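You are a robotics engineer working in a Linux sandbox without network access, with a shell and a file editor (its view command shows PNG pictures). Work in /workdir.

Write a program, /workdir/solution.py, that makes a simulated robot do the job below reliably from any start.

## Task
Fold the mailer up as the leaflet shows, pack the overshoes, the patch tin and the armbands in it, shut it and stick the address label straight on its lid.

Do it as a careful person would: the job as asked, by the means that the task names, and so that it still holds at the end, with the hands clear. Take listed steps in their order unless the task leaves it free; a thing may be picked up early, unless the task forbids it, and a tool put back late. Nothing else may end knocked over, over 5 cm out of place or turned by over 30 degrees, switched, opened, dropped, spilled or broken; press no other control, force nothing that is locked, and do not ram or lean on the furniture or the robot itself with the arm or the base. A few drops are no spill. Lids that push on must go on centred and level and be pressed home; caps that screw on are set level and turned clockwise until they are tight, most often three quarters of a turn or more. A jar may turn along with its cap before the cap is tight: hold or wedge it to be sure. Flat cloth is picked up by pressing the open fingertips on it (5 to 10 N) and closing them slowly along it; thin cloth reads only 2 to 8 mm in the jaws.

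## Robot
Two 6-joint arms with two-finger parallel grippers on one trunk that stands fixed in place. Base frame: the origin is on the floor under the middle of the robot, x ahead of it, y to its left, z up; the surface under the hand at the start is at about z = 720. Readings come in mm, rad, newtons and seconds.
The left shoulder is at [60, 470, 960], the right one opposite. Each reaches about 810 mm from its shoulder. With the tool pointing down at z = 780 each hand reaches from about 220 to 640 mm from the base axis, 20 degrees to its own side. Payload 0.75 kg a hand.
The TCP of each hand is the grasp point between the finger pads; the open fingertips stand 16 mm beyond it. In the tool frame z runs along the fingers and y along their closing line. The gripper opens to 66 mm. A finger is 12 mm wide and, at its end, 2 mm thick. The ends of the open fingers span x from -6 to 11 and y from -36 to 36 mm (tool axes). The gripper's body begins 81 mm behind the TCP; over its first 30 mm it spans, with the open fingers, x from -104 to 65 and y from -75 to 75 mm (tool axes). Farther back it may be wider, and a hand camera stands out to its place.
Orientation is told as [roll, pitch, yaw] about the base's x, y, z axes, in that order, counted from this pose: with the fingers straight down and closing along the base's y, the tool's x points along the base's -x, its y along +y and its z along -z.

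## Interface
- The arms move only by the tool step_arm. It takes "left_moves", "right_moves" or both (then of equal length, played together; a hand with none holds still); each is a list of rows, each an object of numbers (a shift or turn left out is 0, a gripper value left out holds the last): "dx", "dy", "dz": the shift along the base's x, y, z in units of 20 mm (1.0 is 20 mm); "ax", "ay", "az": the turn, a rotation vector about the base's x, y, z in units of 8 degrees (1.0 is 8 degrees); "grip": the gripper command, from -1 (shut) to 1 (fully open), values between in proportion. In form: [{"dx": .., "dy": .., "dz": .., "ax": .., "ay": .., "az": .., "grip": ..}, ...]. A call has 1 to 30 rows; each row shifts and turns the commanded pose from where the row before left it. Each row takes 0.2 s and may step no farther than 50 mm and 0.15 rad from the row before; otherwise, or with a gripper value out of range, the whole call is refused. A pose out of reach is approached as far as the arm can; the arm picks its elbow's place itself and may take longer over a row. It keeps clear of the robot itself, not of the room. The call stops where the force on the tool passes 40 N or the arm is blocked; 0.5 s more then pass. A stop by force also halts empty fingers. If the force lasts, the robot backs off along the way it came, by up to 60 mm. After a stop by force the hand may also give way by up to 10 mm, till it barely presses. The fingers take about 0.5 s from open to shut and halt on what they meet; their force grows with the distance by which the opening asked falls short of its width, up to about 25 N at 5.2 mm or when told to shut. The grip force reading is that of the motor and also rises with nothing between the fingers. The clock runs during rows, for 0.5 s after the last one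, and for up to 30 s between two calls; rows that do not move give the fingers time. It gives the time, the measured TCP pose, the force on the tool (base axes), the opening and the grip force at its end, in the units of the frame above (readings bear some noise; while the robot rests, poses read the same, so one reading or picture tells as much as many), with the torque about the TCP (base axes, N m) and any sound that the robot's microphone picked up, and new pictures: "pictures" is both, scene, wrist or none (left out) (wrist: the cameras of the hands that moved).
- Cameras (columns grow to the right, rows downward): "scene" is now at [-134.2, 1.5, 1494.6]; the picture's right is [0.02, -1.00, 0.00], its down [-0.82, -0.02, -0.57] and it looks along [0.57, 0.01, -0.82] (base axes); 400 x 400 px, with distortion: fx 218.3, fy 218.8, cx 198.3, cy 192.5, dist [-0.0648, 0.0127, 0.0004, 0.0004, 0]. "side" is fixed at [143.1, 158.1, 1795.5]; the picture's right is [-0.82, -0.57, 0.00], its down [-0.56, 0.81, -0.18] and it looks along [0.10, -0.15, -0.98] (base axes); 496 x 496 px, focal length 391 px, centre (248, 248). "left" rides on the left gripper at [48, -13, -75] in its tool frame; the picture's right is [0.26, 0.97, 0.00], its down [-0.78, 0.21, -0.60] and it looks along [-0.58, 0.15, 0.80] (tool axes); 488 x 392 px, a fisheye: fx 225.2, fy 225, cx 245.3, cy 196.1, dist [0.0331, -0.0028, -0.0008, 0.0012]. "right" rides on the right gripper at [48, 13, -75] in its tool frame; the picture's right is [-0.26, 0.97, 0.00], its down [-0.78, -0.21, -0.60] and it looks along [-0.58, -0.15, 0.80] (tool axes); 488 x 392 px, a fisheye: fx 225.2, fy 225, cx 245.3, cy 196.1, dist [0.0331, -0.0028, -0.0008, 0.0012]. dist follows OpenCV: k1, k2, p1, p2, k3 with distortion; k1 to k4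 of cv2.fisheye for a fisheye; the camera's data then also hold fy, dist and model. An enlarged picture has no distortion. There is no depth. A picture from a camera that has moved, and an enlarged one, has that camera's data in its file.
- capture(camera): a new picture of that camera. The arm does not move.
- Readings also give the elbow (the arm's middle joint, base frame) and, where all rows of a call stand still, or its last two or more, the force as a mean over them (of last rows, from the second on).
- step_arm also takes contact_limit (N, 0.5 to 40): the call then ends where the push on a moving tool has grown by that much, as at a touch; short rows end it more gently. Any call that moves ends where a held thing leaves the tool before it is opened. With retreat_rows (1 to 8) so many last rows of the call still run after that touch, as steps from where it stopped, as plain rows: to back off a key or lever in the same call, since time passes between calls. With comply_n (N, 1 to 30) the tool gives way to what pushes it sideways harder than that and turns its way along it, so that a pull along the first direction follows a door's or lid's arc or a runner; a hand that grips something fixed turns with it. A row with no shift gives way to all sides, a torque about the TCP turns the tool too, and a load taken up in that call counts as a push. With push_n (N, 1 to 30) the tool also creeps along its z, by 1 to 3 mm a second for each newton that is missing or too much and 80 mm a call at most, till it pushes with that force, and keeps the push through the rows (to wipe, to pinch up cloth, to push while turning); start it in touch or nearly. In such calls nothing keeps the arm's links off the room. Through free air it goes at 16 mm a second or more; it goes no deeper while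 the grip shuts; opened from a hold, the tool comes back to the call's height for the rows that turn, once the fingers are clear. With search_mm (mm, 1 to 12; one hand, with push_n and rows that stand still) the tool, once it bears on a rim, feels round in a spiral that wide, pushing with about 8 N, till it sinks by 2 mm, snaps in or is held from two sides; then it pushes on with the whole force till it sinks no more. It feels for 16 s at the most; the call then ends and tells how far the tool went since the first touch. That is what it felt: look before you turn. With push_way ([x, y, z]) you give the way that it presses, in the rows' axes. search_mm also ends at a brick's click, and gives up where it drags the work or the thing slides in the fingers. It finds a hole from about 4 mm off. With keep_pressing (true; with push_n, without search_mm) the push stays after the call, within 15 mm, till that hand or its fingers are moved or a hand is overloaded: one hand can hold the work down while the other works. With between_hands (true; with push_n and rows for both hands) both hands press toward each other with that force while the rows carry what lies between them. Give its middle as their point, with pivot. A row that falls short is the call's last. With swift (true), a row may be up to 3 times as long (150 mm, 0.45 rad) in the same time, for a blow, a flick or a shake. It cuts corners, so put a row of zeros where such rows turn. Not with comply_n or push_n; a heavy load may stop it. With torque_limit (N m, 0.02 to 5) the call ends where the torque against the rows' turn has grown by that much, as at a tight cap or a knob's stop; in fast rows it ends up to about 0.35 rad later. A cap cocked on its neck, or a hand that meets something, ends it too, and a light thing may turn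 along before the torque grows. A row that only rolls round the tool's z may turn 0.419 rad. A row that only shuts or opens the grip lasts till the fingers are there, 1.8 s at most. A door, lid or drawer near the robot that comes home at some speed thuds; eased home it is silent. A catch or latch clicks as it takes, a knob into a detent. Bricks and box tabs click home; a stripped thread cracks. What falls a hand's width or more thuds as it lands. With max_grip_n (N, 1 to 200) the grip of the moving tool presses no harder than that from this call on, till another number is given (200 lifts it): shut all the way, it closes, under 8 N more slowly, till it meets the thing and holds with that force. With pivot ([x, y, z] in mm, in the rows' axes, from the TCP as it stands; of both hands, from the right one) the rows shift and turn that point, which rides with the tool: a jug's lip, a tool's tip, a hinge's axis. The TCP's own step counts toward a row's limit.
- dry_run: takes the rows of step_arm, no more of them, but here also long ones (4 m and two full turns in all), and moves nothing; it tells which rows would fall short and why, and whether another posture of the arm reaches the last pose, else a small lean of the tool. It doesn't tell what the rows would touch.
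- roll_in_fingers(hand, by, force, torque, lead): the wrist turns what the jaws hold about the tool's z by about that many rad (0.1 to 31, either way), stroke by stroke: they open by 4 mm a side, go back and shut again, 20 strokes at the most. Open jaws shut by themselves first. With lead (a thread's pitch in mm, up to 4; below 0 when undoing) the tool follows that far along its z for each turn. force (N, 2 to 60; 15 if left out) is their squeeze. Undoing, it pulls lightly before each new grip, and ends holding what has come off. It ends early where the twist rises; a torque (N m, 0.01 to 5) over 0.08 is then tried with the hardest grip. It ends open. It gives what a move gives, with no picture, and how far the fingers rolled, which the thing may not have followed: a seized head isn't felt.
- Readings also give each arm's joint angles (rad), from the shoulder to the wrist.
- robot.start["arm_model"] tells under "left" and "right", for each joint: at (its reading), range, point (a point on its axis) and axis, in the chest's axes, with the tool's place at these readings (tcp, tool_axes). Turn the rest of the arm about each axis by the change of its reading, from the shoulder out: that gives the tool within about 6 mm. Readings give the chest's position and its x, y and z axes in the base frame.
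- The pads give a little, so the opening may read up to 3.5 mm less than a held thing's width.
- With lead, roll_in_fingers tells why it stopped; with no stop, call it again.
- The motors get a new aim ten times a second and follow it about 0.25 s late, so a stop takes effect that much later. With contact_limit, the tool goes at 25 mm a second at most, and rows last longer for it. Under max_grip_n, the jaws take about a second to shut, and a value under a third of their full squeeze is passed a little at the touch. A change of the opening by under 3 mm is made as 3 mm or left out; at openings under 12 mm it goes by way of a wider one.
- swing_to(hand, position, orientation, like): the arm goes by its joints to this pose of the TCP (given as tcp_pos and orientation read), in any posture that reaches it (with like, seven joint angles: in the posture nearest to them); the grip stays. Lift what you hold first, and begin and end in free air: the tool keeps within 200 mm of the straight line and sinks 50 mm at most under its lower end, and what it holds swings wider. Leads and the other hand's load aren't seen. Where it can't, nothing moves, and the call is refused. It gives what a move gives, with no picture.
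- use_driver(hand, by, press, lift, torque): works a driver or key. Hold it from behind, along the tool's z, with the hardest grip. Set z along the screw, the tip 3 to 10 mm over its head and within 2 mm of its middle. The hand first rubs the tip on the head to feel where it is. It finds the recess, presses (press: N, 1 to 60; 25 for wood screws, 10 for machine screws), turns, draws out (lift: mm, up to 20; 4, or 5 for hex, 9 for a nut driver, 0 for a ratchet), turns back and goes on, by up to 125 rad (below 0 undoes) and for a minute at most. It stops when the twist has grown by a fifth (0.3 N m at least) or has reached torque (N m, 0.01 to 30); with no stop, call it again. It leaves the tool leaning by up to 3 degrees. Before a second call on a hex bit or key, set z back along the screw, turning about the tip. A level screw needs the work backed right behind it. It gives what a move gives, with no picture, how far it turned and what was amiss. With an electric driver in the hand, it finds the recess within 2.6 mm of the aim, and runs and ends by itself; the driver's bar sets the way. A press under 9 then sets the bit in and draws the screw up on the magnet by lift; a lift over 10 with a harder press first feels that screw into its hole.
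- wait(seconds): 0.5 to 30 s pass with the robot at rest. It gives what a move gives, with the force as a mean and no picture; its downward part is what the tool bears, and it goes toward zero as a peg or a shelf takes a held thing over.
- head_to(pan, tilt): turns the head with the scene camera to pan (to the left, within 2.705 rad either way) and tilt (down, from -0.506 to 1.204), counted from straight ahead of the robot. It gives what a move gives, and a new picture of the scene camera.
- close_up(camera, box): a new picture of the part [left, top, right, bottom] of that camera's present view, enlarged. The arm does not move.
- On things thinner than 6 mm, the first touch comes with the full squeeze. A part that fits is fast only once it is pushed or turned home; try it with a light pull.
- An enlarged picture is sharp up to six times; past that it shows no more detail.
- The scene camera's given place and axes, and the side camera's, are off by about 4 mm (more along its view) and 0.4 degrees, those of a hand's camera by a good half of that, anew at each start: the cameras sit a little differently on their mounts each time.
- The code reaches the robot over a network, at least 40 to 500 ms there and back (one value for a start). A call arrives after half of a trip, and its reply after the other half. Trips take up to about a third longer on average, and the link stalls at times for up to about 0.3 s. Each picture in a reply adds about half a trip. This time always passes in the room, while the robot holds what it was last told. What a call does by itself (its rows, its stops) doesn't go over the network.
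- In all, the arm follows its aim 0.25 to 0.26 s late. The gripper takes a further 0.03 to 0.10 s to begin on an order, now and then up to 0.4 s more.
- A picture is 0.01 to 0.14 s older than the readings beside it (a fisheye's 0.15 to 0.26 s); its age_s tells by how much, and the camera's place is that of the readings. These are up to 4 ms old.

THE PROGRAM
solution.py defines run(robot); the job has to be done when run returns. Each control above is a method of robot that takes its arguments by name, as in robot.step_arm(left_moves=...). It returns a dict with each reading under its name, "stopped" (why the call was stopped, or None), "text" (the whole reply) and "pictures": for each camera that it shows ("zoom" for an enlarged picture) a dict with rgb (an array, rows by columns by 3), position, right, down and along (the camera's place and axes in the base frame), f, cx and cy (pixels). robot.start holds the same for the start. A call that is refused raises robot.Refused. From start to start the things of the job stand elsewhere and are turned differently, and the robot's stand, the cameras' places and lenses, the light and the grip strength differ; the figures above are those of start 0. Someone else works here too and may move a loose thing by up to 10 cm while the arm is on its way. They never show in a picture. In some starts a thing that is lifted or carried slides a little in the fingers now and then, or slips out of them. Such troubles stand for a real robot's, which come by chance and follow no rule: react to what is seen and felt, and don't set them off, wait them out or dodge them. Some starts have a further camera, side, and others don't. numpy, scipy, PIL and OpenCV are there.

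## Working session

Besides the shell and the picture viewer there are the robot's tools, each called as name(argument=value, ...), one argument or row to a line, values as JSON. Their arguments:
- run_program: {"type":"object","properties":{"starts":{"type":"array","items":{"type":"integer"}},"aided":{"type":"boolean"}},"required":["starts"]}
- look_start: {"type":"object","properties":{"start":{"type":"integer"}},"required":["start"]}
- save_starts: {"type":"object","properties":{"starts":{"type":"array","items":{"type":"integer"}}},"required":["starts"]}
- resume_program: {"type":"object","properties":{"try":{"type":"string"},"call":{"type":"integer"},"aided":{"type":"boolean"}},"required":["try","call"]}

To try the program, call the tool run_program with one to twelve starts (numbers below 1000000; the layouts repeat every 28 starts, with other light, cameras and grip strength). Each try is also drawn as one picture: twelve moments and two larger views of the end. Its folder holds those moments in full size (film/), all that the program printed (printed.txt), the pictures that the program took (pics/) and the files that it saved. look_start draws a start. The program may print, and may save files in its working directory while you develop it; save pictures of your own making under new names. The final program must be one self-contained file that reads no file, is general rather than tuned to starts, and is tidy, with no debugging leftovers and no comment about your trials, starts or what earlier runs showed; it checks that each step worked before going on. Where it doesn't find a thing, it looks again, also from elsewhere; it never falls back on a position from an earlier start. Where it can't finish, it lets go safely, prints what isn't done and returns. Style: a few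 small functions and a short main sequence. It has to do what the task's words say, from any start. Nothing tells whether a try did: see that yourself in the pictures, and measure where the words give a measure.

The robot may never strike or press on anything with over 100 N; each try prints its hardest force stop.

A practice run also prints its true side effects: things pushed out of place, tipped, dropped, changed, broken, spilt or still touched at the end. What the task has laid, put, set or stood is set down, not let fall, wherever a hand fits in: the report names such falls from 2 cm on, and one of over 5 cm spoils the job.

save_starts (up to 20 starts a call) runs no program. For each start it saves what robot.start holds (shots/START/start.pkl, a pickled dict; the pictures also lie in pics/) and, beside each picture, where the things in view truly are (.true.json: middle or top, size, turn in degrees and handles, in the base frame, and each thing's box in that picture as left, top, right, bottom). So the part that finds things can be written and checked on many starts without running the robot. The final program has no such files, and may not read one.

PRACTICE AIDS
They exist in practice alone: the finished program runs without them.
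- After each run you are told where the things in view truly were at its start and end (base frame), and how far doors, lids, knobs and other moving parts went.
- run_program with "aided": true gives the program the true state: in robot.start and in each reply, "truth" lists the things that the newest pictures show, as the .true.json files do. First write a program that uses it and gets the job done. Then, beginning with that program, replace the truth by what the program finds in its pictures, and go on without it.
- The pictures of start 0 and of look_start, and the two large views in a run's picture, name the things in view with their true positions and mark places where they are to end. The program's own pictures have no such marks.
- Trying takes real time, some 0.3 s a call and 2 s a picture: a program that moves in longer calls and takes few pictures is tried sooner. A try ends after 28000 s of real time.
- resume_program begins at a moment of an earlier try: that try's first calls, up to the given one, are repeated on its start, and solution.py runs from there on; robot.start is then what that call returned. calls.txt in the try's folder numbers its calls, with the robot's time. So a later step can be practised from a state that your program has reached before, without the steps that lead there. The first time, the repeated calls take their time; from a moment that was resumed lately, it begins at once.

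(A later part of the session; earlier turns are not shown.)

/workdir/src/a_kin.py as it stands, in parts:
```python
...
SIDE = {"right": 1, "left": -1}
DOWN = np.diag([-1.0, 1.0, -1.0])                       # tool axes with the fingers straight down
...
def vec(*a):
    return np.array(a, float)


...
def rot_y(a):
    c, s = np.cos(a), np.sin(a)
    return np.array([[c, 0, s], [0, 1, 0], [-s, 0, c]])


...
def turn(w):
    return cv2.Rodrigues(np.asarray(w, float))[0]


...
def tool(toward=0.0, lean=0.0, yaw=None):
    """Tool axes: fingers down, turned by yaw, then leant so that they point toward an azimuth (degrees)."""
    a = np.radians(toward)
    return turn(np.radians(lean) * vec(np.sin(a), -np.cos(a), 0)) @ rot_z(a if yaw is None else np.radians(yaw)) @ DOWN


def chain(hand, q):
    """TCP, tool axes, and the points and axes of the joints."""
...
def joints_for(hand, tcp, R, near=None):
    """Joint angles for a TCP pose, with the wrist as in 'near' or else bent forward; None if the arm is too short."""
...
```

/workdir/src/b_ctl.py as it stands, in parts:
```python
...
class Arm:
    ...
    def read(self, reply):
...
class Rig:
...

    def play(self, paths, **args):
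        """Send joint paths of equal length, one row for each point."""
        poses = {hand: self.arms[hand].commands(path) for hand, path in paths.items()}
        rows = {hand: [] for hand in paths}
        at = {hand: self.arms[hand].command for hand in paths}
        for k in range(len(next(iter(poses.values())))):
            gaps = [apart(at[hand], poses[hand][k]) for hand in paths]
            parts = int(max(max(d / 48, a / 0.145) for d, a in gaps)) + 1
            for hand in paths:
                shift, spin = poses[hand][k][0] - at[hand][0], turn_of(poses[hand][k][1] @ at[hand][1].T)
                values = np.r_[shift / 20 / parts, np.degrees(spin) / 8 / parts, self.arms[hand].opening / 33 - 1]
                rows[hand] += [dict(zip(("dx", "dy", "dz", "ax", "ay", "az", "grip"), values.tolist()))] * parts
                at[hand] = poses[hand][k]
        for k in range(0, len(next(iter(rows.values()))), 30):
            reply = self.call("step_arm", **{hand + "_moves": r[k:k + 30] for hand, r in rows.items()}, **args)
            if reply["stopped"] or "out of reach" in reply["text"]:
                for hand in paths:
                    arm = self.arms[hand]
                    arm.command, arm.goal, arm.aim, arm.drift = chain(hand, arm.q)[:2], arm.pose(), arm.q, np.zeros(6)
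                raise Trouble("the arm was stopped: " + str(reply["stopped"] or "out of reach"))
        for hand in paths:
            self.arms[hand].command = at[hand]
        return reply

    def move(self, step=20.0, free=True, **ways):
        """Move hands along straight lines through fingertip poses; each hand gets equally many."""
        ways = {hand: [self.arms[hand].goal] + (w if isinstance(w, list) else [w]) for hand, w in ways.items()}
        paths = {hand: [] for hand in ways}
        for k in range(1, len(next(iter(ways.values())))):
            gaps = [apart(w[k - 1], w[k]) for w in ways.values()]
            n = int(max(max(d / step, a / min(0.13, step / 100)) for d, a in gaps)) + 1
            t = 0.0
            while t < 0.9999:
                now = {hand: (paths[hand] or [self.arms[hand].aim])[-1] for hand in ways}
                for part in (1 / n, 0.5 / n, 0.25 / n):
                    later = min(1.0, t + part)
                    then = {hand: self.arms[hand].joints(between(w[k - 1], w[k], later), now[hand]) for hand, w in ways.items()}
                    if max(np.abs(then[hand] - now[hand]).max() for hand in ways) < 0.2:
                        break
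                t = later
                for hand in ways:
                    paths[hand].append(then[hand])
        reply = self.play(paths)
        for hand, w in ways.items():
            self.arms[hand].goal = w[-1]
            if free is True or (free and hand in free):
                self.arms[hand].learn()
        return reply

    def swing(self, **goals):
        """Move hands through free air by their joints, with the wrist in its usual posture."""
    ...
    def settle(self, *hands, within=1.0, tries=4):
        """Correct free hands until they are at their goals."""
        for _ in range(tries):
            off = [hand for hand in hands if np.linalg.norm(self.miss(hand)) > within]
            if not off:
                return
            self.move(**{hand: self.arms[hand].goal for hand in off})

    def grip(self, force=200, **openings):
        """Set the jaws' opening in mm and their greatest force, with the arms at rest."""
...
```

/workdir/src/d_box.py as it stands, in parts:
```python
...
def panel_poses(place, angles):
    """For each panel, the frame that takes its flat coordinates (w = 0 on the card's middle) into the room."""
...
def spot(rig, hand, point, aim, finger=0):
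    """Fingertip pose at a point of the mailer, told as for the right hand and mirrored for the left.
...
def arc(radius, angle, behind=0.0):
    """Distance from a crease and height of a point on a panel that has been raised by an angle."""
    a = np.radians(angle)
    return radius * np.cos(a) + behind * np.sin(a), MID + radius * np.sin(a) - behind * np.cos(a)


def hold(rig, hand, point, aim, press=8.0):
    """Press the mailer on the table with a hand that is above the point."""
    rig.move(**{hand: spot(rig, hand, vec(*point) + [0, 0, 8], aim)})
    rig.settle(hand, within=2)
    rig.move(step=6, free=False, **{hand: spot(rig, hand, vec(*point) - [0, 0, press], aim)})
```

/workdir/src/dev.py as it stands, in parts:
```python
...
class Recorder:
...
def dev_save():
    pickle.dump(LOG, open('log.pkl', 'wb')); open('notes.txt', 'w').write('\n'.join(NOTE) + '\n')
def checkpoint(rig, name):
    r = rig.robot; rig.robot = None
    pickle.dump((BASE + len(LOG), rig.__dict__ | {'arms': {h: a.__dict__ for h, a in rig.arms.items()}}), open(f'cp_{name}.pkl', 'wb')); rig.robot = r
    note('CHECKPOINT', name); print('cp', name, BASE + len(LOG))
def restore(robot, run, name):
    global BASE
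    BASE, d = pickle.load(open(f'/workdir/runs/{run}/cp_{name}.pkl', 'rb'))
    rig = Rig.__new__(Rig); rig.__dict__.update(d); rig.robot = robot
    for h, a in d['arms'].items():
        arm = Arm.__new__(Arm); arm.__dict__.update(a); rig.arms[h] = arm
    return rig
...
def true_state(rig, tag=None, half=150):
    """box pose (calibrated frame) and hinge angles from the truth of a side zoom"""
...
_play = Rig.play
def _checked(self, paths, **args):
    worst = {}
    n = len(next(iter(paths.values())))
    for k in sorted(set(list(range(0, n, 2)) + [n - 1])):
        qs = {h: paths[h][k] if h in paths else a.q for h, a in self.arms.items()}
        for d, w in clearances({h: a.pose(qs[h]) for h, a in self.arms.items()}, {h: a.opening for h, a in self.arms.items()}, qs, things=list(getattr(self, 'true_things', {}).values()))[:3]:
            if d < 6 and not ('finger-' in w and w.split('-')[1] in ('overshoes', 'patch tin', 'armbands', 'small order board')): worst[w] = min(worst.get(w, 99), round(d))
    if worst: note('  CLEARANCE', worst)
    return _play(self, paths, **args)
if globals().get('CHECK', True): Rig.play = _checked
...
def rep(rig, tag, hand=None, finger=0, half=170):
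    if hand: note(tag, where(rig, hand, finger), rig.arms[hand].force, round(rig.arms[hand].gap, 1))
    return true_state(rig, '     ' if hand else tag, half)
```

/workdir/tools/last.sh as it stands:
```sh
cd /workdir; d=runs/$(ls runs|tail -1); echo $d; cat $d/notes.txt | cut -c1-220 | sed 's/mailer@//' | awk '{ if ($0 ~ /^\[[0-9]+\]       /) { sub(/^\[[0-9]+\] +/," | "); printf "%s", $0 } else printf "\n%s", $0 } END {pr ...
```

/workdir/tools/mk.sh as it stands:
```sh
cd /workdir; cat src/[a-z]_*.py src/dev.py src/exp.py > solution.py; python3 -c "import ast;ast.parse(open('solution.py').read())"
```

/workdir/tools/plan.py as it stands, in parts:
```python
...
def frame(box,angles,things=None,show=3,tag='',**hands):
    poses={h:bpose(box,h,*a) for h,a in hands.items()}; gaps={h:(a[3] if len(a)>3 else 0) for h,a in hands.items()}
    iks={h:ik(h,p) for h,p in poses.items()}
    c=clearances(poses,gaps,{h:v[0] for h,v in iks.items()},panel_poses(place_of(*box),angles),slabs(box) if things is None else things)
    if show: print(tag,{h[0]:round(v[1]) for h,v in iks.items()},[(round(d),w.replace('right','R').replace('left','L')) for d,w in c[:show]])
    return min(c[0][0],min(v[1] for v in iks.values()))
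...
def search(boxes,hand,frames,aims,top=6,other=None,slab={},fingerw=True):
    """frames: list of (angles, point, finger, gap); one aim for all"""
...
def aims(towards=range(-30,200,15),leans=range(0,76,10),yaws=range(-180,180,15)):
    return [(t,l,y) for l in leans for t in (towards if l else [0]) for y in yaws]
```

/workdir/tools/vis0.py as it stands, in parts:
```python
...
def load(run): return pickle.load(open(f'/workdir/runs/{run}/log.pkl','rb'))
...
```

resume_program(
  try="008_start9",
  call=51,
  aided=true,
)

```text
start 9: the program ran to its end; ended at 114 s after 30 calls; force stops 0; side effects: mailer is still touched; picture: runs/017_start9/film.png
truly, at the start (base frame, mm): mailer middle [333.0, 29.0, 721.0], turned -91.0 degrees; overshoes middle [394.0, 490.0, 737.0], turned 93.0 degrees; mailer inside top [337.0, 29.0, 723.0], turned -91.0 degrees; patch tin middle [415.0, 392.0, 737.0], turned 9.0 degrees; armbands middle [418.0, 314.0, 737.0], turned 14.0 degrees; address label middle [368.0, -263.0, 795.0], turned -118.0 degrees; mailer front wall middle [247.0, 30.0, 721.0], turned to 0.0 degrees (shut 90.0, open 0.0); mailer right front ear middle [247.0, -83.0, 721.0], turned to -0.0 degrees (shut 90.0, open 0.0); small order board middle [408.0, 406.0, 724.0], turned 9.0 degrees; mailer right outer wall middle [331.0, -96.0, 721.0], turned to -0.0 degrees (shut 90.0, open 0.0); mailer back wall middle [418.0, 29.0, 721.0], turned to -0.0 degrees (shut 90.0, open 0.0); mailer left front ear middle [250.0, 144.0, 721.0], turned to -0.0 degrees (shut 90.0, open 0.0); mailer left outer wall middle [334.0, 154.0, 721.0], turned to -0.0 degrees (shut 90.0, open 0.0); mailer right wall top middle [331.0, -130.0, 721.0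], turned to 0.0 degrees (shut 90.0, open 0.0); mailer right back ear middle [416.0, -85.0, 721.0], turned to 0.0 degrees (shut 90.0, open 0.0); mailer left wall top middle [334.0, 189.0, 721.0], turned to 0.0 degrees (shut 90.0, open 0.0)
truly, at the end (base frame, mm): mailer middle [332.0, 27.0, 721.0], turned -91.0 degrees; overshoes middle [394.0, 490.0, 737.0], turned 93.0 degrees; mailer inside top [336.0, 27.0, 723.0], turned -91.0 degrees; patch tin middle [415.0, 392.0, 737.0], turned 9.0 degrees; armbands middle [418.0, 314.0, 737.0], turned 14.0 degrees; address label middle [368.0, -263.0, 795.0], turned -118.0 degrees; mailer back wall middle [417.0, 26.0, 722.0], turned to 0.0 degrees (shut 90.0, open 0.0); mailer left back ear middle [417.0, 140.0, 722.0], turned to 0.1 degrees (shut 90.0, open 0.0); mailer left lid wing middle [503.0, 130.0, 722.0], turned to 0.8 degrees (shut 90.0, open 0.0); mailer right back ear middle [414.0, -88.0, 722.0], turned to 0.0 degrees (shut 90.0, open 0.0); mailer right outer wall middle [330.0, -98.0, 722.0], turned to 0.1 degrees (shut 90.0, open 0.0); mailer left outer wall middle [334.0, 152.0, 722.0], turned to 0.0 degrees (shut 90.0, open 0.0); mailer lid middle [501.0, 25.0, 722.0], turned to 0.5 degrees (shut 90.0, open 0.0); mailer front wall middle [246.0, 29.0, 722.0], turned to 0.1 degrees (shut 90.0, open 0.0); mailer left wall top middle [334.0, 187.0, 722.0], turned to -0.0 degrees (shut 90.0, open 0.0); mailer right wall top middle [329.0, -132.0, 722.0], turned to -0.0 degrees (shut 90.0, open 0.0)
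truly, parts that move: mailer front wall turns from 90 (shut) to 0 (open) degrees: 0 at the start, 0 to 0.1 on the way, 0.1 at the end; mailer right front ear turns from 90 (shut) to 0 (open) degrees: -0 at the start, -0 to -0 on the way, 0 at the end; mailer right outer wall turns from 90 (shut) to 0 (open) degrees: -0 at the start, -0 to 0.1 on the way, 0.1 at the end; mailer back wall turns from 90 (shut) to 0 (open) degrees: -0 at the start, -0 to 13 on the way, 0 at the end; mailer left front ear turns from 90 (shut) to 0 (open) degrees: -0 at the start, -0 to -0 on the way, -0 at the end; mailer left outer wall turns from 90 (shut) to 0 (open) degrees: -0 at the start, -0 to -0 on the way, 0 at the end; mailer right wall top turns from 90 (shut) to 0 (open) degrees: 0 at the start, 0 to 0 on the way, -0 at the end; mailer right back ear turns from 90 (shut) to 0 (open) degrees: 0 at the start, 0 to 0 on the way, 0 at the end
cp down 67
cp notch 81
```

```bash
sh /workdir/tools/last.sh
```

```text
runs/017_start9

[52]  [333.0, 29.0, 721.0],-91.0,0
[52] true_off [-2.9  2.   0.5]
[53]  [333.0, 29.0, 721.0],-91.0,0
[58]   CLEARANCE {'right fish-table': -1}
[59] hold [17.1 38.1  6.3] [-6.6 -7.  18.5] 0.0 | [333.0, 30.0, 721.0],-91.0,0
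[66] down [111.5 120.   -0.3] [-17.7  14.7  11.6] 66.1 | [333.0, 30.0, 721.0],-91.0,0
[67] CHECKPOINT down
[68] push [ 98.5 124.2  -0.2] [-15.8  18.4  10.4] 66.1 | [334.0, 29.0, 721.0],-92.0,0
[70] 8 [ 99.6 121.2   1.2] [18.1 -8.  -8.9] 66.1 | Lliwi=1 [334.0, 29.0, 721.0],-92.0,0
[72] 16 [100.  118.7   7.7] [ 18.1  -9.3 -11. ] 66.1 | bawa=5 Lbaea=7 Lliwi=5 li=-6 tufl=-1 [333.0, 29.0, 721.0],-91.0,0
[74] 24 [ 99.4 115.9  17.6] [ 17.5  -8.8 -10.8] 66.1 | bawa=13 Lbaea=9 Lliwi=4 li=-2 tufl=-1 [332.0, 27.0, 721.0],-91.0,0
[76] 32 [ 91. 108.  32.] [ 12.6 -12.   -6.9] 66.1 | Lliwi=1 [332.0, 27.0, 721.0],-91.0,0
[78] 40 [ 91.4 103.3  40. ] [ 11.9 -11.1  -6. ] 66.1 | Lliwi=1 [332.0, 27.0, 721.0],-91.0,0
[80] rel [115.  106.7  39.7] [ 10.2 -11.1  -7.7] 66.1 | Lliwi=1 [332.0, 27.0, 721.0],-91.0,0
[81] CHECKPOINT notch
```

```bash
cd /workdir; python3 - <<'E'
exec(open('tools/plan.py').read())
boxes=[(330,y,-90) for y in (-100,90)]+[(290,-100,-90),(290,90,-90)]
print('hold lid',search(boxes,'right',[({},(30,180,3),0,0)],aims(range(30,130,15),range(20,50,5)),top=5))
print('hold base',search(boxes,'right',[({},(10,38,3),0,0),({'back':90},(10,38,3),0,0)],aims(range(0,130,15),range(20,55,5)),top=5))
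for b in boxes:
  for a in [(90,12,0),(90,12,180),(90,40,0),(90,55,0),(90,62,0),(90,62,180)]:
    frame(b,{},tag=f'{b} {a}',show=2,left=((135 if a[1]<20 else 100,180,2),a,-1,66))
E
```

```text
hold lid [(np.float64(8.6), (60, 40, -30), 'ik1'), (np.float64(8.6), (60, 40, 90), 'ik1'), (np.float64(8.4), (60, 40, -45), 'ik3'), (np.float64(8.4), (60, 40, -15), 'ik1'), (np.float64(8.4), (60, 40, 75), 'ik1')]
hold base [(np.float64(5.6), (15, 40, 105), 'deck4'), (np.float64(5.0), (15, 35, -120), 'panel1'), (np.float64(4.7), (15, 35, 105), 'panel1'), (np.float64(4.7), (30, 40, 105), 'panel3'), (np.float64(4.6), (15, 40, 90), 'deck4')]
(330, -100, -90) (90, 12, 0) {'l': -1} [(75, 'L finger-GOODS'), (78, 'L rail-GOODS')]
(330, -100, -90) (90, 12, 180) {'l': 12} [(14, 'L finger-GOODS'), (46, 'L rail-GOODS')]
(330, -100, -90) (90, 40, 0) {'l': 5} [(48, 'L rail-table'), (54, 'L rail-GOODS')]
(330, -100, -90) (90, 55, 0) {'l': 9} [(22, 'L rail-table'), (22, 'L rail-GOODS')]
(330, -100, -90) (90, 62, 0) {'l': 7} [(10, 'L rail-table'), (13, 'L rail-GOODS')]
(330, -100, -90) (90, 62, 180) {'l': -1} [(-49, 'L rail-table'), (-12, 'L motor-GOODS')]
(330, 90, -90) (90, 12, 0) {'l': 37} [(75, 'L finger-GOODS'), (78, 'L rail-GOODS')]
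(330, 90, -90) (90, 12, 180) {'l': 7} [(14, 'L finger-GOODS'), (46, 'L rail-GOODS')]
(330, 90, -90) (90, 40, 0) {'l': 37} [(48, 'L rail-table'), (54, 'L rail-GOODS')]
(330, 90, -90) (90, 55, 0) {'l': 32} [(22, 'L rail-table'), (22, 'L rail-GOODS')]
(330, 90, -90) (90, 62, 0) {'l': 27} [(10, 'L rail-table'), (13, 'L rail-GOODS')]
(330, 90, -90) (90, 62, 180) {'l': 14} [(-49, 'L rail-table'), (-12, 'L motor-GOODS')]
(290, -100, -90) (90, 12, 0) {'l': 3} [(75, 'L finger-GOODS'), (78, 'L rail-GOODS')]
(290, -100, -90) (90, 12, 180) {'l': 24} [(14, 'L finger-GOODS'), (46, 'L rail-GOODS')]
(290, -100, -90) (90, 40, 0) {'l': 19} [(48, 'L rail-table'), (54, 'L rail-GOODS')]
(290, -100, -90) (90, 55, 0) {'l': 19} [(22, 'L rail-table'), (22, 'L rail-GOODS')]
(290, -100, -90) (90, 62, 0) {'l': 17} [(10, 'L rail-table'), (13, 'L rail-GOODS')]
(290, -100, -90) (90, 62, 180) {'l': 7} [(-49, 'L rail-table'), (-12, 'L motor-GOODS')]
(290, 90, -90) (90, 12, 0) {'l': 47} [(75, 'L finger-GOODS'), (78, 'L rail-GOODS')]
(290, 90, -90) (90, 12, 180) {'l': 6} [(14, 'L finger-GOODS'), (46, 'L rail-GOODS')]
(290, 90, -90) (90, 40, 0) {'l': 46} [(48, 'L rail-table'), (54, 'L rail-GOODS')]
(290, 90, -90) (90, 55, 0) {'l': 40} [(22, 'L rail-table'), (22, 'L rail-GOODS')]
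(290, 90, -90) (90, 62, 0) {'l': 35} [(10, 'L rail-table'), (13, 'L rail-GOODS')]
(290, 90, -90) (90, 62, 180) {'l': 20} [(-49, 'L rail-table'), (-12, 'L motor-GOODS')]
```

```bash
cd /workdir; cat > src/exp.py <<'E'
def run(robot):
    robot=Recorder(robot); rig=restore(robot,'008_start9','cal')
    try:
        true_state(rig,half=600);true_state(rig)
        L=lambda *a,**k: spot(rig,'left',*a,**k)
        R=lambda *a,**k: spot(rig,'right',*a,**k)
        rig.grip(right=0)
        H=(75,32,75)
        rig.swing(right=R((30,180,50),H))
        hold(rig,'right',(30,180,3),H,10); rep(rig,'hold','right')
        def J(b,r,lean=12,down=0):
            u,z=arc(r,b,0.8)
            return L((82.3+u,180,z-down),(90,lean,0),-1)
        rig.swing(left=J(0,62,12,-60))
        rig.move(left=J(0,62,12,-8)); rig.settle('left')
        rig.move(left=J(0,62,12,3),free=False,step=5); rep(rig,'down','left',-1)
        rig.move(left=J(0,45,12,3),free=False,step=5); rep(rig,'push','left',-1)
        checkpoint(rig,'push')
        for b in (10,20,30,45):
            rig.move(left=[J(b-5,44),J(b,43)],free=False,step=5); rep(rig,b,'left',-1)
        rig.move(left=[J(35,66),J(0,66,30,-10),J(0,66,55,-4)],free=False,step=8); rep(rig,'rel','left',-1)
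        rig.move(left=J(0,20,55,-2),free=False,step=8); rep(rig,'under','left',-1)
        checkpoint(rig,'under')
        rig.move(right=R((30,180,30),H),free=False)
        H=(75,35,75)
        rig.move(right=R((20,35,30),H))
        hold(rig,'right',(20,35,3),H,12); rep(rig,'hold','right')
        checkpoint(rig,'held')
        for z in (10,20,30):
            rig.move(left=L((102-z,178,z),(90,58,0),-1),free=False,step=8); rep(rig,z,'left',-1)
        checkpoint(rig,'lid')
    except Exception: traceback.print_exc()
    finally: dev_save()
E
sh tools/mk.sh
```

```text
(no output)
```

resume_program(
  try="008_start9",
  call=51,
  aided=true,
)

```text
start 9: the program ran to its end; ended at 129 s after 43 calls; force stops 0; side effects: mailer is still touched; mailer left dust is still touched; picture: runs/018_start9/film.png
truly, at the start (base frame, mm): mailer middle [333.0, 29.0, 721.0], turned -91.0 degrees; overshoes middle [394.0, 490.0, 737.0], turned 93.0 degrees; mailer inside top [337.0, 29.0, 723.0], turned -91.0 degrees; patch tin middle [415.0, 392.0, 737.0], turned 9.0 degrees; armbands middle [418.0, 314.0, 737.0], turned 14.0 degrees; address label middle [368.0, -263.0, 795.0], turned -118.0 degrees; mailer front wall middle [247.0, 30.0, 721.0], turned to 0.0 degrees (shut 90.0, open 0.0); mailer right front ear middle [247.0, -83.0, 721.0], turned to -0.0 degrees (shut 90.0, open 0.0); small order board middle [408.0, 406.0, 724.0], turned 9.0 degrees; mailer right outer wall middle [331.0, -96.0, 721.0], turned to -0.0 degrees (shut 90.0, open 0.0); mailer back wall middle [418.0, 29.0, 721.0], turned to -0.0 degrees (shut 90.0, open 0.0); mailer left front ear middle [250.0, 144.0, 721.0], turned to -0.0 degrees (shut 90.0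, open 0.0); mailer left outer wall middle [334.0, 154.0, 721.0], turned to -0.0 degrees (shut 90.0, open 0.0); mailer right wall top middle [331.0, -130.0, 721.0], turned to 0.0 degrees (shut 90.0, open 0.0); mailer right back ear middle [416.0, -85.0, 721.0], turned to 0.0 degrees (shut 90.0, open 0.0); mailer left wall top middle [334.0, 189.0, 721.0], turned to 0.0 degrees (shut 90.0, open 0.0)
truly, at the end (base frame, mm): mailer middle [342.0, 38.0, 721.0], turned -96.0 degrees; overshoes middle [394.0, 491.0, 737.0], turned 93.0 degrees; mailer inside top [346.0, 38.0, 723.0], turned -96.0 degrees; patch tin middle [415.0, 393.0, 737.0], turned 9.0 degrees; armbands middle [418.0, 315.0, 737.0], turned 14.0 degrees; address label middle [368.0, -263.0, 795.0], turned -118.0 degrees; mailer left lid wing middle [518.0, 99.0, 745.0], turned to 99.6 degrees (shut 90.0, open 0.0); mailer back wall middle [427.0, 30.0, 722.0], turned to 0.8 degrees (shut 90.0, open 0.0); mailer lid middle [510.0, 22.0, 722.0], turned to -0.9 degrees (shut 90.0, open 0.0); mailer right back ear middle [414.0, -83.0, 722.0], turned to 0.8 degrees (shut 90.0, open 0.0); mailer right outer wall middle [330.0, -86.0, 722.0], turned to 0.1 degrees (shut 90.0, open 0.0); mailer tuck flap middle [590.0, 14.0, 722.0], turned to -0.5 degrees (shut 90.0, open 0.0); mailer front wall middle [257.0, 46.0, 722.0], turned to 0.1 degrees (shut 90.0, open 0.0); mailer left back ear middle [436.0, 143.0, 722.0], turned to 0.0 degrees (shut 90.0, open 0.0); mailer right wall top middle [326.0, -121.0, 722.0], turned to 0.1 degrees (shut 90.0, open 0.0); mailer right front ear middle [247.0, -67.0, 722.0], turned to 0.9 degrees (shut 90.0, open 0.0)
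truly, parts that move: mailer front wall turns from 90 (shut) to 0 (open) degrees: 0 at the start, 0 to 0.1 on the way, 0.1 at the end; mailer right front ear turns from 90 (shut) to 0 (open) degrees: -0 at the start, -0 to 0.9 on the way, 0.9 at the end; mailer right outer wall turns from 90 (shut) to 0 (open) degrees: -0 at the start, -0 to 0.8 on the way, 0.1 at the end; mailer back wall turns from 90 (shut) to 0 (open) degrees: -0 at the start, -0 to 1.9 on the way, 0.8 at the end; mailer left front ear turns from 90 (shut) to 0 (open) degrees: -0 at the start, -0 to -0 on the way, -0 at the end; mailer left outer wall turns from 90 (shut) to 0 (open) degrees: -0 at the start, -0 to -0 on the way, -0 at the end; mailer right wall top turns from 90 (shut) to 0 (open) degrees: 0 at the start, 0 to 0.1 on the way, 0.1 at the end; mailer right back ear turns from 90 (shut) to 0 (open) degrees: 0 at the start, 0 to 0.8 on the way, 0.8 at the end
cp push 70
cp under 82
cp held 88
cp lid 94
```

```bash
sh /workdir/tools/last.sh
```

```text
runs/018_start9

[52]  [333.0, 29.0, 721.0],-91.0,0
[52] true_off [-2.9  2.   0.5]
[53]  [333.0, 29.0, 721.0],-91.0,0
[61] hold [ 25.7 183.9   6. ] [-13.7 -10.7   6.8] 0.0 | [334.0, 30.0, 722.0],-90.0,0
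[67] down [142.1 183.3   0.8] [-14.5   9.1   4.8] 66.1 | [334.0, 31.0, 722.0],-90.0,0
[69] push [133.2 186.4   0.2] [-19.4  16.9   4.8] 66.1 | [335.0, 32.0, 722.0],-91.0,0
[70] CHECKPOINT push
[71] 10 [133.6 186.2   7.8] [-1.9  6.3 -5.1] 66.1 | Lliwi=8 [337.0, 33.0, 722.0],-91.0,0
[73] 20 [131.4 185.4  14.8] [ 4.1  1.9 -5.8] 66.1 | Lliwi=15 [337.0, 33.0, 722.0],-92.0,0
[75] 30 [131.2 184.9  19.4] [-6.4  9.8 -6. ] 66.1 | Lliwi=21 [338.0, 33.0, 722.0],-92.0,0
[77] 45 [113.1 183.9  33.6] [-20.3  13.4   2.5] 66.1 | Lliwi=9 [338.0, 34.0, 722.0],-92.0,0
[79] rel [149.1 184.1   8. ] [ 3.9 -1.7  2.7] 66.1 | Lliwi=9 [338.0, 34.0, 722.0],-92.0,0
[81] under [104.2 187.2   5.6] [-15.5   8.    6.8] 66.1 | Lliwi=22 [339.0, 34.0, 722.0],-93.0,0
[82] CHECKPOINT under
[87] hold [15.7 38.2  5.3] [-10.6 -13.   19.1] 0.0 | Lliwi=22 bawa=1 Rbaea=1 Rfrea=1 [339.0, 37.0, 721.0],-94.0,0
[88] CHECKPOINT held
[89] 10 [ 96.3 182.9  10.9] [-16.3   8.3   5. ] 66.1 | Lliwi=30 bawa=1 Rbaea=1 tufl=-2 Rfrea=1 [340.0, 37.0, 721.0],-94.0,0
[91] 20 [ 94.5 183.1  14.6] [-2.6  7.2 -8.8] 66.1 | Lliwi=38 bawa=2 Rbaea=1 li=-1 tufl=-4 Rfrea=1 [341.0, 38.0, 721.0],-95.0,0
[93] 30 [ 76.8 183.6  29.1] [-2.9  2.5 -6.5] 66.1 | Lliwi=99 bawa=1 li=-1 Rbaea=1 Rfrea=1 [342.0, 38.0, 721.0],-96.0,0
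[94] CHECKPOINT lid
```

```bash
cd /workdir; python3 - <<'E'
import pickle,numpy as np
exec(open('tools/plan.py').read())
np.set_printoptions(precision=2,suppress=True)
L=pickle.load(open('runs/018_start9/log.pkl','rb'))
for k,(n,kw,r,t) in enumerate(L):
    m=[x for x in r.get('truth',[]) if x['name']=='mailer']
    if n=='close_up' and 'right_tcp_pos' in r and k>8: print(k+52,r['time_s'],r['right_tcp_pos'],r['right_force'],m and (m[0]['centre'],m[0]['yaw']))
# stiffness regression: replay the commands
_,d=pickle.load(open('runs/008_start9/cp_cal.pkl','rb'))
rows={h:[] for h in SIDE}
for run in ('018_start9','017_start9','015_start9','013_start9','012_start9'):
  try: L=pickle.load(open(f'runs/{run}/log.pkl','rb'))
  except Exception: continue
  if not open(f'runs/{run}/notes.txt').read().startswith('[52]'): continue
  cmd={h:d['arms'][h]['command'] for h in SIDE}
  for n,kw,r,t in L:
    if n!='step_arm': continue
    if r['stopped'] or 'out of reach' in r['text']: break
    for h in SIDE:
        p,R=cmd[h]
        for row in kw.get(h+'_moves',[]):
            p=p+20*vec(*[row.get(k,0) for k in ('dx','dy','dz')]); R=turn(np.radians(8*vec(*[row.get(k,0) for k in ('ax','ay','az')])))@R
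        cmd[h]=p,R
        if h+'_moves' not in kw: continue
        told=np.delete(r[h+'_joint angles'],2); Rm=Rotation.from_euler('xyz',r[h+'_orientation']).as_matrix()@DOWN
        q=joints_for(h,np.array(r[h+'_tcp_pos']),Rm,told); qc=joints_for(h,p,R,q)
        if q is None or qc is None or abs(q[4])<0.25: continue
        tcp,_,pts,ax=chain(h,q)
        tau=(np.cross(ax,tcp-pts)@np.array(r[h+'_force']))/1000+ax@np.array(r[h+'_ft_torque'])
        rows[h].append(np.r_[np.degrees(qc-q),tau])
for h in SIDE:
    A=np.array(rows[h]); print(h,len(A))
    for j in range(6):
        c=np.polyfit(A[:,j],A[:,6+j],1); print(j,'Nm/deg',c.round(3),'res',np.std(A[:,6+j]-np.polyval(c,A[:,j])).round(3),'range',A[:,j].min().round(2),A[:,j].max().round(2))
E
```

```text
right 35
0 Nm/deg [ 1.94 -0.41] res 0.985 range -0.13 0.56
1 Nm/deg [-1.55 -0.67] res 1.837 range -2.92 1.98
2 Nm/deg [-3.58  1.63] res 1.99 range -0.88 1.29
3 Nm/deg [-0.03 -0.18] res 0.308 range -0.58 4.16
4 Nm/deg [-0.36 -0.29] res 2.227 range -2.45 -0.26
5 Nm/deg [ 0.01 -0.02] res 0.042 range -3.98 0.47
left 80
0 Nm/deg [-1.74 -0.11] res 0.784 range -0.47 1.26
1 Nm/deg [-0.97 -0.01] res 1.691 range -3.09 1.01
2 Nm/deg [-3.64 -0.04] res 3.012 range -2.26 0.92
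3 Nm/deg [-0.15 -0.17] res 0.493 range -0.06 1.88
4 Nm/deg [-1.11  0.7 ] res 2.41 range -2.22 1.11
5 Nm/deg [-0.04 -0.02] res 0.07 range -1.87 0.86
```

```bash
cd /workdir; python3 - <<'E'
import pickle,numpy as np
np.set_printoptions(precision=2,suppress=True,linewidth=200)
L=pickle.load(open('runs/018_start9/log.pkl','rb'))
for k,(n,kw,r,t) in enumerate(L):
    if n=='step_arm' and k>5: print(k+52,list(kw)[0][0],r['time_s'],r['right_tcp_pos'],r['right_force'],r['right_ft_torque'],np.array(r['right_joint angles']))
print(L[9][2]['text'][:600]); print(L[8][2]['text'])
E
```

```text
58 r 90.8 [522.0, -17.9, 754.5] [-3.8, -3.5, -6.8] [0.11, -0.23, -0.2] [ 0.66  1.05  0.    1.01  0.62  0.69 -0.95]
59 r 91.7 [521.7, -18.7, 754.2] [20.2, 16.8, -11.4] [0.02, -0.27, -0.13] [ 0.66  1.04  0.    1.02  0.63  0.69 -0.95]
60 r 92.6 [521.5, -17.6, 756.1] [18.1, 13.1, -9.3] [-0.12, 0.12, 0.16] [ 0.66  1.04  0.    1.02  0.64  0.69 -0.96]
61 r 94.3 [526.1, -13.8, 752.1] [-13.7, -10.7, 6.8] [-0.23, 0.24, 0.18] [ 0.66  1.06  0.    0.99  0.64  0.67 -0.95]
63 l 99.2 [526.6, -13.1, 752.3] [-4.7, -4.1, 6.3] [-0.17, 0.18, 0.23] [ 0.66  1.06  0.    0.99  0.64  0.67 -0.96]
64 l 100.5 [526.6, -13.1, 752.3] [-4.9, -4.9, 6.7] [-0.13, 0.17, 0.16] [ 0.66  1.06  0.    0.99  0.64  0.67 -0.96]
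65 l 101.4 [526.7, -13.0, 752.3] [-5.1, -4.3, 6.4] [-0.12, 0.17, 0.12] [ 0.66  1.06  0.    0.99  0.64  0.67 -0.96]
66 l 102.3 [526.7, -13.0, 752.3] [-4.1, -4.9, 6.7] [-0.14, 0.14, 0.13] [ 0.66  1.07  0.    0.99  0.64  0.67 -0.96]
67 l 103.6 [526.8, -12.9, 752.3] [-3.7, -4.6, 6.8] [-0.13, 0.1, 0.11] [ 0.66  1.07  0.    0.99  0.64  0.67 -0.96]
69 l 105.4 [527.6, -13.5, 752.0] [-3.2, -4.3, 6.4] [-0.06, 0.15, 0.05] [ 0.66  1.07  0.    0.99  0.64  0.67 -0.96]
71 l 106.9 [528.2, -14.3, 751.9] [-4.1, -5.1, 6.1] [-0.07, 0.16, 0.05] [ 0.66  1.07  0.    0.99  0.64  0.67 -0.96]
73 l 108.3 [529.0, -14.9, 751.8] [-1.9, -4.5, 6.4] [-0.07, 0.22, 0.08] [ 0.66  1.07  0.    0.99  0.64  0.67 -0.96]
75 l 109.7 [529.3, -15.1, 751.8] [-1.7, -4.7, 7.4] [-0.03, 0.2, 0.07] [ 0.66  1.07  0.    0.99  0.64  0.67 -0.96]
77 l 111.2 [529.7, -15.6, 752.0] [-2.6, -4.1, 5.2] [-0.09, 0.16, 0.06] [ 0.65  1.07  0.    0.99  0.64  0.67 -0.96]
79 l 115.2 [529.7, -15.3, 752.0] [-1.9, -2.9, 6.2] [-0.11, 0.15, 0.08] [ 0.66  1.07  0.    0.99  0.64  0.67 -0.96]
81 l 117.3 [530.2, -15.7, 752.0] [-0.9, -3.5, 6.2] [-0.08, 0.13, 0.09] [ 0.65  1.07  0.    0.99  0.64  0.67 -0.96]
83 r 118.7 [528.2, -19.5, 777.9] [20.0, 16.3, -8.8] [0.16, -0.19, -0.16] [ 0.66  1.    0.    1.01  0.58  0.71 -0.87]
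84 r 121.0 [387.7, -5.3, 778.9] [11.7, 12.6, -8.9] [-0.07, 0.15, 0.18] [ 0.87  0.71  0.    1.63  0.89  0.3  -1.05]
85 r 121.9 [389.2, -3.4, 759.9] [-8.4, -11.0, 7.9] [-0.01, 0.24, 0.17] [ 0.88  0.76  0.    1.62  1.01  0.28 -1.18]
86 r 122.8 [387.3, -2.0, 755.8] [-6.4, -7.6, 7.5] [-0.03, -0.27, -0.12] [ 0.88  0.77  0.    1.61  1.04  0.28 -1.21]
87 r 124.3 [390.4, 0.4, 748.9] [-10.6, -13.0, 19.1] [-0.12, 0.25, 0.18] [ 0.88  0.8   0.    1.6   1.1   0.26 -1.26]
89 l 125.7 [390.9, 0.8, 748.9] [-8.0, -12.3, 18.7] [-0.05, 0.19, 0.2] [ 0.88  0.8   0.    1.6   1.11  0.26 -1.27]
91 l 127.0 [391.6, 0.7, 749.1] [-7.7, -11.6, 17.5] [-0.1, 0.16, 0.2] [ 0.88  0.8   0.    1.6   1.11  0.26 -1.27]
93 l 128.4 [392.3, 0.8, 748.9] [-6.6, -11.0, 17.5] [-0.09, 0.08, 0.08] [ 0.88  0.8   0.    1.6   1.11  0.26 -1.27]
time_s: 94.3
left_tcp_pos: [271.5, 470.2, 976.1]
left_orientation: [0.002, -0.01, 0.002]
left_force: [5.7, -1.0, -0.4]
left_ft_torque: [-0.02, 0.03, -0.04]
left_opening: 66.1
left_finger_force: 0.1
left_joint angles: [0.002, -0.461, 0.0, 2.299, -0.002, 1.295, 0.003]
left_elbow: [-20.0, 470.0, 1255.1]
right_tcp_pos: [526.1, -13.8, 752.1]
right_orientation: [0.107, -0.621, 1.159]
right_force: [-13.7, -10.7, 6.8]
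right_ft_torque: [-0.23, 0.24, 0.18]
right_opening: 0.0
right_finger_force: 26.0
right_joint angles: [0.661, 1.063, 0.0, 0.995, 0.635, 0.672, -0.955]
right_elbow: [290.0, -291.0, 1054.1]
time_s: 92.6
left_tcp_pos: [271.6, 470.2, 976.2]
left_orientation: [0.002, -0.01, 0.002]
left_force: [7.0, 0.1, -0.5]
left_ft_torque: [0.0, 0.0, 0.0]
left_opening: 66.1
left_finger_force: 0.0
left_joint angles: [0.002, -0.459, 0.0, 2.297, -0.002, 1.295, 0.002]
left_elbow: [-20.0, 470.0, 1255.1]
right_tcp_pos: [521.5, -17.6, 756.1]
right_orientation: [0.126, -0.609, 1.156]
right_force: [18.1, 13.1, -9.3]
right_ft_torque: [-0.12, 0.12, 0.16]
right_opening: 0.0
right_finger_force: 25.8
right_joint angles: [0.658, 1.044, 0.0, 1.016, 0.639, 0.695, -0.956]
right_elbow: [289.0, -293.0, 1059.9]
right joints allow a turn about the tool's z of: [4.014, -2.094]
chest position: [-0.1, 0.0, 960.2]
chest axes: [[1.0, 0.0, 0.0], [0.0, 1.0, 0.0], [0.0, 0.0, 1.0]]
head pan, tilt: [0.0, 1.0]
```

```bash
cd /workdir; python3 - <<'E'
p='src/b_ctl.py'; s=open(p).read()
s=s.replace('''    def play(self, paths, **args):
        """Send joint paths of equal length, one row for each point."""''','''    def play(self, paths, jaws={}, **args):
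        """Send joint paths of equal length, one row for each point; jaws gives openings to reach on the way."""''')
s=s.replace('''        for k in range(len(next(iter(poses.values())))):
''','''        count = len(next(iter(poses.values())))
        for k in range(count):
            for hand, mm in jaws.items():
                self.arms[hand].opening += (mm - self.arms[hand].opening) / (count - k)
''')
s=s.replace("def move(self, step=20.0, free=True, **ways):","def move(self, step=20.0, free=True, jaws={}, **ways):")
s=s.replace("reply = self.play(paths)\n","reply = self.play(paths, jaws)\n")
open(p,'w').write(s)
p='src/dev.py'; s=open(p).read()
s=s.replace("def _checked(self, paths, **args):","def _checked(self, paths, jaws={}, **args):").replace("return _play(self, paths, **args)","return _play(self, paths, jaws, **args)")
s=s.replace("a.opening for h, a in self.arms.items()}, qs","a.opening + (jaws.get(h, a.opening) - a.opening) * k / n for h, a in self.arms.items()}, qs")
open(p,'w').write(s)
E
cat > src/exp.py <<'E'
def run(robot):
    robot=Recorder(robot); rig=restore(robot,'018_start9','held')
    try:
        L=lambda *a,**k: spot(rig,'left',*a,**k)
        def G(b,l,w=44,r=25):
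            P=panel_poses((vec(0,0,0),np.eye(3)),{'back':b,'lid':l,'right wing':w})['right wing']
            return L(P[0]+P[1]@vec(82.3+r,178,0),rot_y(np.radians(-b-l))@tool(90,90-w,0))
        rig.move(left=G(0,0),free=False,step=5,jaws={'left':14}); rep(rig,'near','left')
        rig.grip(left=0); rep(rig,'shut','left')
        checkpoint(rig,'grasp')
        for b,l in ((15,-10),(30,-25),(45,-40),(60,-55),(75,-60),(90,-70)):
            rig.move(left=G(b,l),free=False,step=5); rep(rig,(b,l),'left')
        checkpoint(rig,'up')
        rig.grip(left=30); rep(rig,'open','left')
        rig.move(left=G(90,-70,44,90)); rep(rig,'away','left')
    except Exception: traceback.print_exc()
    finally: dev_save()
E
sh tools/mk.sh
```

```text
(no output)
```

resume_program(
  try="018_start9",
  call=88,
  aided=true,
)

```text
start 9: the program ran to its end; ended at 144 s after 20 calls; force stops 0; side effects: mailer is still touched; picture: runs/019_start9/film.png
truly, at the start (base frame, mm): mailer middle [333.0, 29.0, 721.0], turned -91.0 degrees; overshoes middle [394.0, 490.0, 737.0], turned 93.0 degrees; mailer inside top [337.0, 29.0, 723.0], turned -91.0 degrees; patch tin middle [415.0, 392.0, 737.0], turned 9.0 degrees; armbands middle [418.0, 314.0, 737.0], turned 14.0 degrees; address label middle [368.0, -263.0, 795.0], turned -118.0 degrees; mailer front wall middle [247.0, 30.0, 721.0], turned to 0.0 degrees (shut 90.0, open 0.0); mailer right front ear middle [247.0, -83.0, 721.0], turned to -0.0 degrees (shut 90.0, open 0.0); small order board middle [408.0, 406.0, 724.0], turned 9.0 degrees; mailer right outer wall middle [331.0, -96.0, 721.0], turned to -0.0 degrees (shut 90.0, open 0.0); mailer back wall middle [418.0, 29.0, 721.0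], turned to -0.0 degrees (shut 90.0, open 0.0); mailer left front ear middle [250.0, 144.0, 721.0], turned to -0.0 degrees (shut 90.0, open 0.0); mailer left outer wall middle [334.0, 154.0, 721.0], turned to -0.0 degrees (shut 90.0, open 0.0); mailer right wall top middle [331.0, -130.0, 721.0], turned to 0.0 degrees (shut 90.0, open 0.0); mailer right back ear middle [416.0, -85.0, 721.0], turned to 0.0 degrees (shut 90.0, open 0.0); mailer left wall top middle [334.0, 189.0, 721.0], turned to 0.0 degrees (shut 90.0, open 0.0)
truly, at the end (base frame, mm): mailer middle [328.0, 33.0, 721.0], turned -79.0 degrees; overshoes middle [393.0, 495.0, 737.0], turned 92.0 degrees; mailer inside top [332.0, 34.0, 723.0], turned -79.0 degrees; patch tin middle [411.0, 396.0, 737.0], turned 8.0 degrees; armbands middle [412.0, 318.0, 737.0], turned 13.0 degrees; address label middle [368.0, -263.0, 795.0], turned -118.0 degrees; mailer back wall middle [411.0, 49.0, 729.0], turned to 14.3 degrees (shut 90.0, open 0.0); mailer right back ear middle [431.0, -63.0, 729.0], turned to 0.8 degrees (shut 90.0, open 0.0); mailer right outer wall middle [352.0, -89.0, 722.0], turned to 0.7 degrees (shut 90.0, open 0.0); mailer front wall middle [244.0, 17.0, 722.0], turned to 0.1 degrees (shut 90.0, open 0.0); mailer lid middle [491.0, 65.0, 749.0], turned to -0.8 degrees (shut 90.0, open 0.0); mailer right wall top middle [358.0, -124.0, 722.0], turned to 0.1 degrees (shut 90.0, open 0.0); mailer left back ear middle [388.0, 161.0, 729.0], turned to 0.0 degrees (shut 90.0, open 0.0); mailer right front ear middle [267.0, -95.0, 722.0], turned to 0.8 degrees (shut 90.0, open 0.0); mailer right lid wing middle [511.0, -38.0, 749.0], turned to 0.5 degrees (shut 90.0, open 0.0); mailer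 left lid wing middle [469.0, 166.0, 758.0], turned to 22.6 degrees (shut 90.0, open 0.0)
truly, parts that move: mailer front wall turns from 90 (shut) to 0 (open) degrees: 0 at the start, 0 to 0.1 on the way, 0.1 at the end; mailer right front ear turns from 90 (shut) to 0 (open) degrees: -0 at the start, -0 to 0.9 on the way, 0.8 at the end; mailer right outer wall turns from 90 (shut) to 0 (open) degrees: -0 at the start, -0 to 0.8 on the way, 0.7 at the end; mailer back wall turns from 90 (shut) to 0 (open) degrees: -0 at the start, -0 to 51.5 on the way, 14.3 at the end; mailer left front ear turns from 90 (shut) to 0 (open) degrees: -0 at the start, -0 to -0 on the way, -0 at the end; mailer left outer wall turns from 90 (shut) to 0 (open) degrees: -0 at the start, -0 to -0 on the way, -0 at the end; mailer right wall top turns from 90 (shut) to 0 (open) degrees: 0 at the start, 0 to 0.1 on the way, 0.1 at the end; mailer right back ear turns from 90 (shut) to 0 (open) degrees: 0 at the start, 0 to 0.8 on the way, 0.8 at the end
cp grasp 92
cp up 104
```

```bash
sh /workdir/tools/last.sh
```

```text
runs/019_start9

[89] near [100.5 181.3  18.4] [-5.1  1.9 -7.4] 14.2 | Lliwi=32 bawa=2 Rbaea=1 li=-1 tufl=-3 Rfrea=1 [340.0, 37.0, 721.0],-94.0,0
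[91] shut [ 99.9 180.9  20.2] [ 2.6 -0.2 -1.1] 1.7 | Lliwi=43 bawa=1 Rbaea=1 li=-1 tufl=-1 Rfrea=1 [340.0, 38.0, 721.0],-94.0,0
[92] CHECKPOINT grasp
[93] (15, -10) [100.1 176.8  36.6] [ 19.1  -6.6 -13.4] 1.7 | Lliwi=44 bawa=10 Rbaea=1 li=-3 tufl=-1 Rfrea=1 [340.0, 38.0, 721.0],-93.0,0
[95] (30, -25) [102.2 170.   48.7] [ 19.9  -6.8 -15.9] 2.0 | Lliwi=45 bawa=16 Rbaea=1 li=-6 tufl=-1 Rfrea=1 [338.0, 39.0, 722.0],-92.0,0
[97] (45, -40) [102.9 162.5  63. ] [ 20.2  -5.9 -15.5] 2.6 | Lliwi=45 bawa=24 Rbaea=1 li=-10 tufl=-1 Rfrea=1 [336.0, 39.0, 722.0],-91.0,1
[99] (60, -55) [104.7 153.3  74.9] [ 16.8  -4.2 -15.2] 3.2 | Lliwi=45 bawa=31 Rbaea=1 Rouwa=1 li=-11 tufl=-1 [333.0, 39.0, 723.0],-88.0,1
[101] (75, -60) [106.1 135.   93.3] [ 18.3  -2.7 -13.3] 3.2 | Lliwi=44 bawa=42 Rbaea=1 Rouwa=1 li=-12 tufl=-1 [330.0, 37.0, 723.0],-84.0,1
[103] (90, -70) [106.2 119.9 104.2] [ 16.8   1.2 -11.8] 3.5 | Lliwi=44 bawa=52 Rbaea=1 Rouwa=1 li=-14 tufl=-1 [327.0, 33.0, 722.0],-79.0,1
[104] CHECKPOINT up
[105] open [ 93.2 126.8 108. ] [ 9.7 -2.1 -8.8] 30.7 | Lliwi=40 bawa=42 Rbaea=1 Rouwa=1 li=5 tufl=-1 [328.0, 33.0, 721.0],-79.0,0
[107] away [141.9  97.  155.4] [ 9.3 -5.4 -6.8] 30.4 | bawa=14 Rbaea=1 Rouwa=1 li=-1 Rfrea=1 Lliwi=23 [328.0, 33.0, 721.0],-79.0,0
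```

```bash
cd /workdir
cat > tools/stiff.py <<'E'
import pickle,numpy as np,glob
exec(open('tools/plan.py').read())
np.set_printoptions(precision=2,suppress=True)
rows=[]
for f in sorted(glob.glob('runs/*/log.pkl')):
  try: L=pickle.load(open(f,'rb'))
  except Exception: continue
  prev=None
  for e in L:
    n,kw,r=e[:3]
    if n!='step_arm':
        if n in('swing_to',): prev=None
        continue
    cur={}
    for h in SIDE:
        told=np.delete(r[h+'_joint angles'],2); Rm=Rotation.from_euler('xyz',r[h+'_orientation']).as_matrix()@DOWN
        q=joints_for(h,np.array(r[h+'_tcp_pos']),Rm,told)
        if q is None: continue
        tcp,R,pts,ax=chain(h,q)
        cur[h]=(q,(np.cross(ax,tcp-pts)@np.array(r[h+'_force']))/1000+ax@np.array(r[h+'_ft_torque']),tcp,R)
        if prev and h in prev and h+'_moves' in kw and not r['stopped'] and 'out of reach' not in r['text'] and abs(q[4])>0.4:
            p,R0=prev[h][2:]
            for row in kw[h+'_moves']:
                p=p+20*vec(*[row.get(k,0) for k in ('dx','dy','dz')]); R0=turn(np.radians(8*vec(*[row.get(k,0) for k in ('ax','ay','az')])))@R0
            qc=joints_for(h,p,R0,q)
            if qc is not None and np.abs(qc-prev[h][0]).max()<0.1: rows.append(np.r_[np.degrees(qc-q),cur[h][1]-prev[h][1],cur[h][1]])
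    prev=cur
A=np.array(rows); print(len(A))
for j in range(6):
    k=least_squares(lambda k:A[:,j]*k-A[:,6+j],[-1.],loss='soft_l1',f_scale=0.1).x[0]
    print(j,'Nm/deg',round(k,3),'Nm/rad',round(k*57.3),'mad',np.median(np.abs(A[:,j]*k-A[:,6+j])).round(3),'signal',np.std(A[:,6+j]).round(2),'tau pct',np.percentile(A[:,12+j],[10,25,75,90]))
E
python3 tools/stiff.py
```

```text
658
0 Nm/deg -1.53 Nm/rad -88 mad 0.368 signal 1.02 tau pct [-1.03 -0.43  0.4   0.84]
1 Nm/deg -0.567 Nm/rad -32 mad 0.622 signal 1.9 tau pct [-1.5  -0.33  1.13  2.77]
2 Nm/deg -6.716 Nm/rad -385 mad 1.237 signal 4.03 tau pct [-4.55 -3.48  3.9   4.81]
3 Nm/deg -0.111 Nm/rad -6 mad 0.139 signal 0.4 tau pct [-0.53 -0.24  0.14  0.28]
4 Nm/deg -0.069 Nm/rad -4 mad 0.611 signal 2.42 tau pct [-2.86 -2.01  1.99  2.58]
5 Nm/deg -0.022 Nm/rad -1 mad 0.033 signal 0.07 tau pct [-0.09 -0.06  0.05  0.09]
```

```bash
cd /workdir; python3 - <<'E'
import pickle,numpy as np,glob
exec(open('tools/plan.py').read())
np.set_printoptions(precision=2,suppress=True)
rows=[]
for f in sorted(glob.glob('runs/*/log.pkl')):
  try: L=pickle.load(open(f,'rb'))
  except Exception: continue
  prev=None
  for e in L:
    n,kw,r=e[:3]
    if n!='step_arm': continue
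    cur={}
    for h in SIDE:
        told=np.delete(r[h+'_joint angles'],2); Rm=Rotation.from_euler('xyz',r[h+'_orientation']).as_matrix()@DOWN
        q=joints_for(h,np.array(r[h+'_tcp_pos']),Rm,told)
        if q is None: continue
        tcp,R,pts,ax=chain(h,q); Jv=np.cross(ax,tcp-pts)/1000
        cur[h]=(q,Jv,tcp,R,np.array(r[h+'_force']))
        if prev and h in prev and h+'_moves' in kw and not r['stopped'] and 'out of reach' not in r['text'] and abs(q[4])>0.4:
            p,R0=prev[h][2:4]
            for row in kw[h+'_moves']:
                p=p+20*vec(*[row.get(k,0) for k in ('dx','dy','dz')]); R0=turn(np.radians(8*vec(*[row.get(k,0) for k in ('ax','ay','az')])))@R0
            qc=joints_for(h,p,R0,q)
            if qc is not None and np.abs(qc-prev[h][0]).max()<0.08: rows.append((qc-q,Jv,cur[h][4]-prev[h][4]))
    prev=cur
print(len(rows))
M=np.array([-np.linalg.pinv(J)*d for d,J,_ in rows]).reshape(-1,6); y=np.array([f for *_,f in rows]).ravel()
s=least_squares(lambda k:M@k-y,np.ones(6)*50,loss='soft_l1',f_scale=1); print('K',s.x,'mad',np.median(np.abs(s.fun)),'signal',y.std())
E
```

```text
638
K [103.88  87.01 464.37 178.36 231.03  50.  ] mad 1.8453638537682626 signal 8.256581186962778
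```

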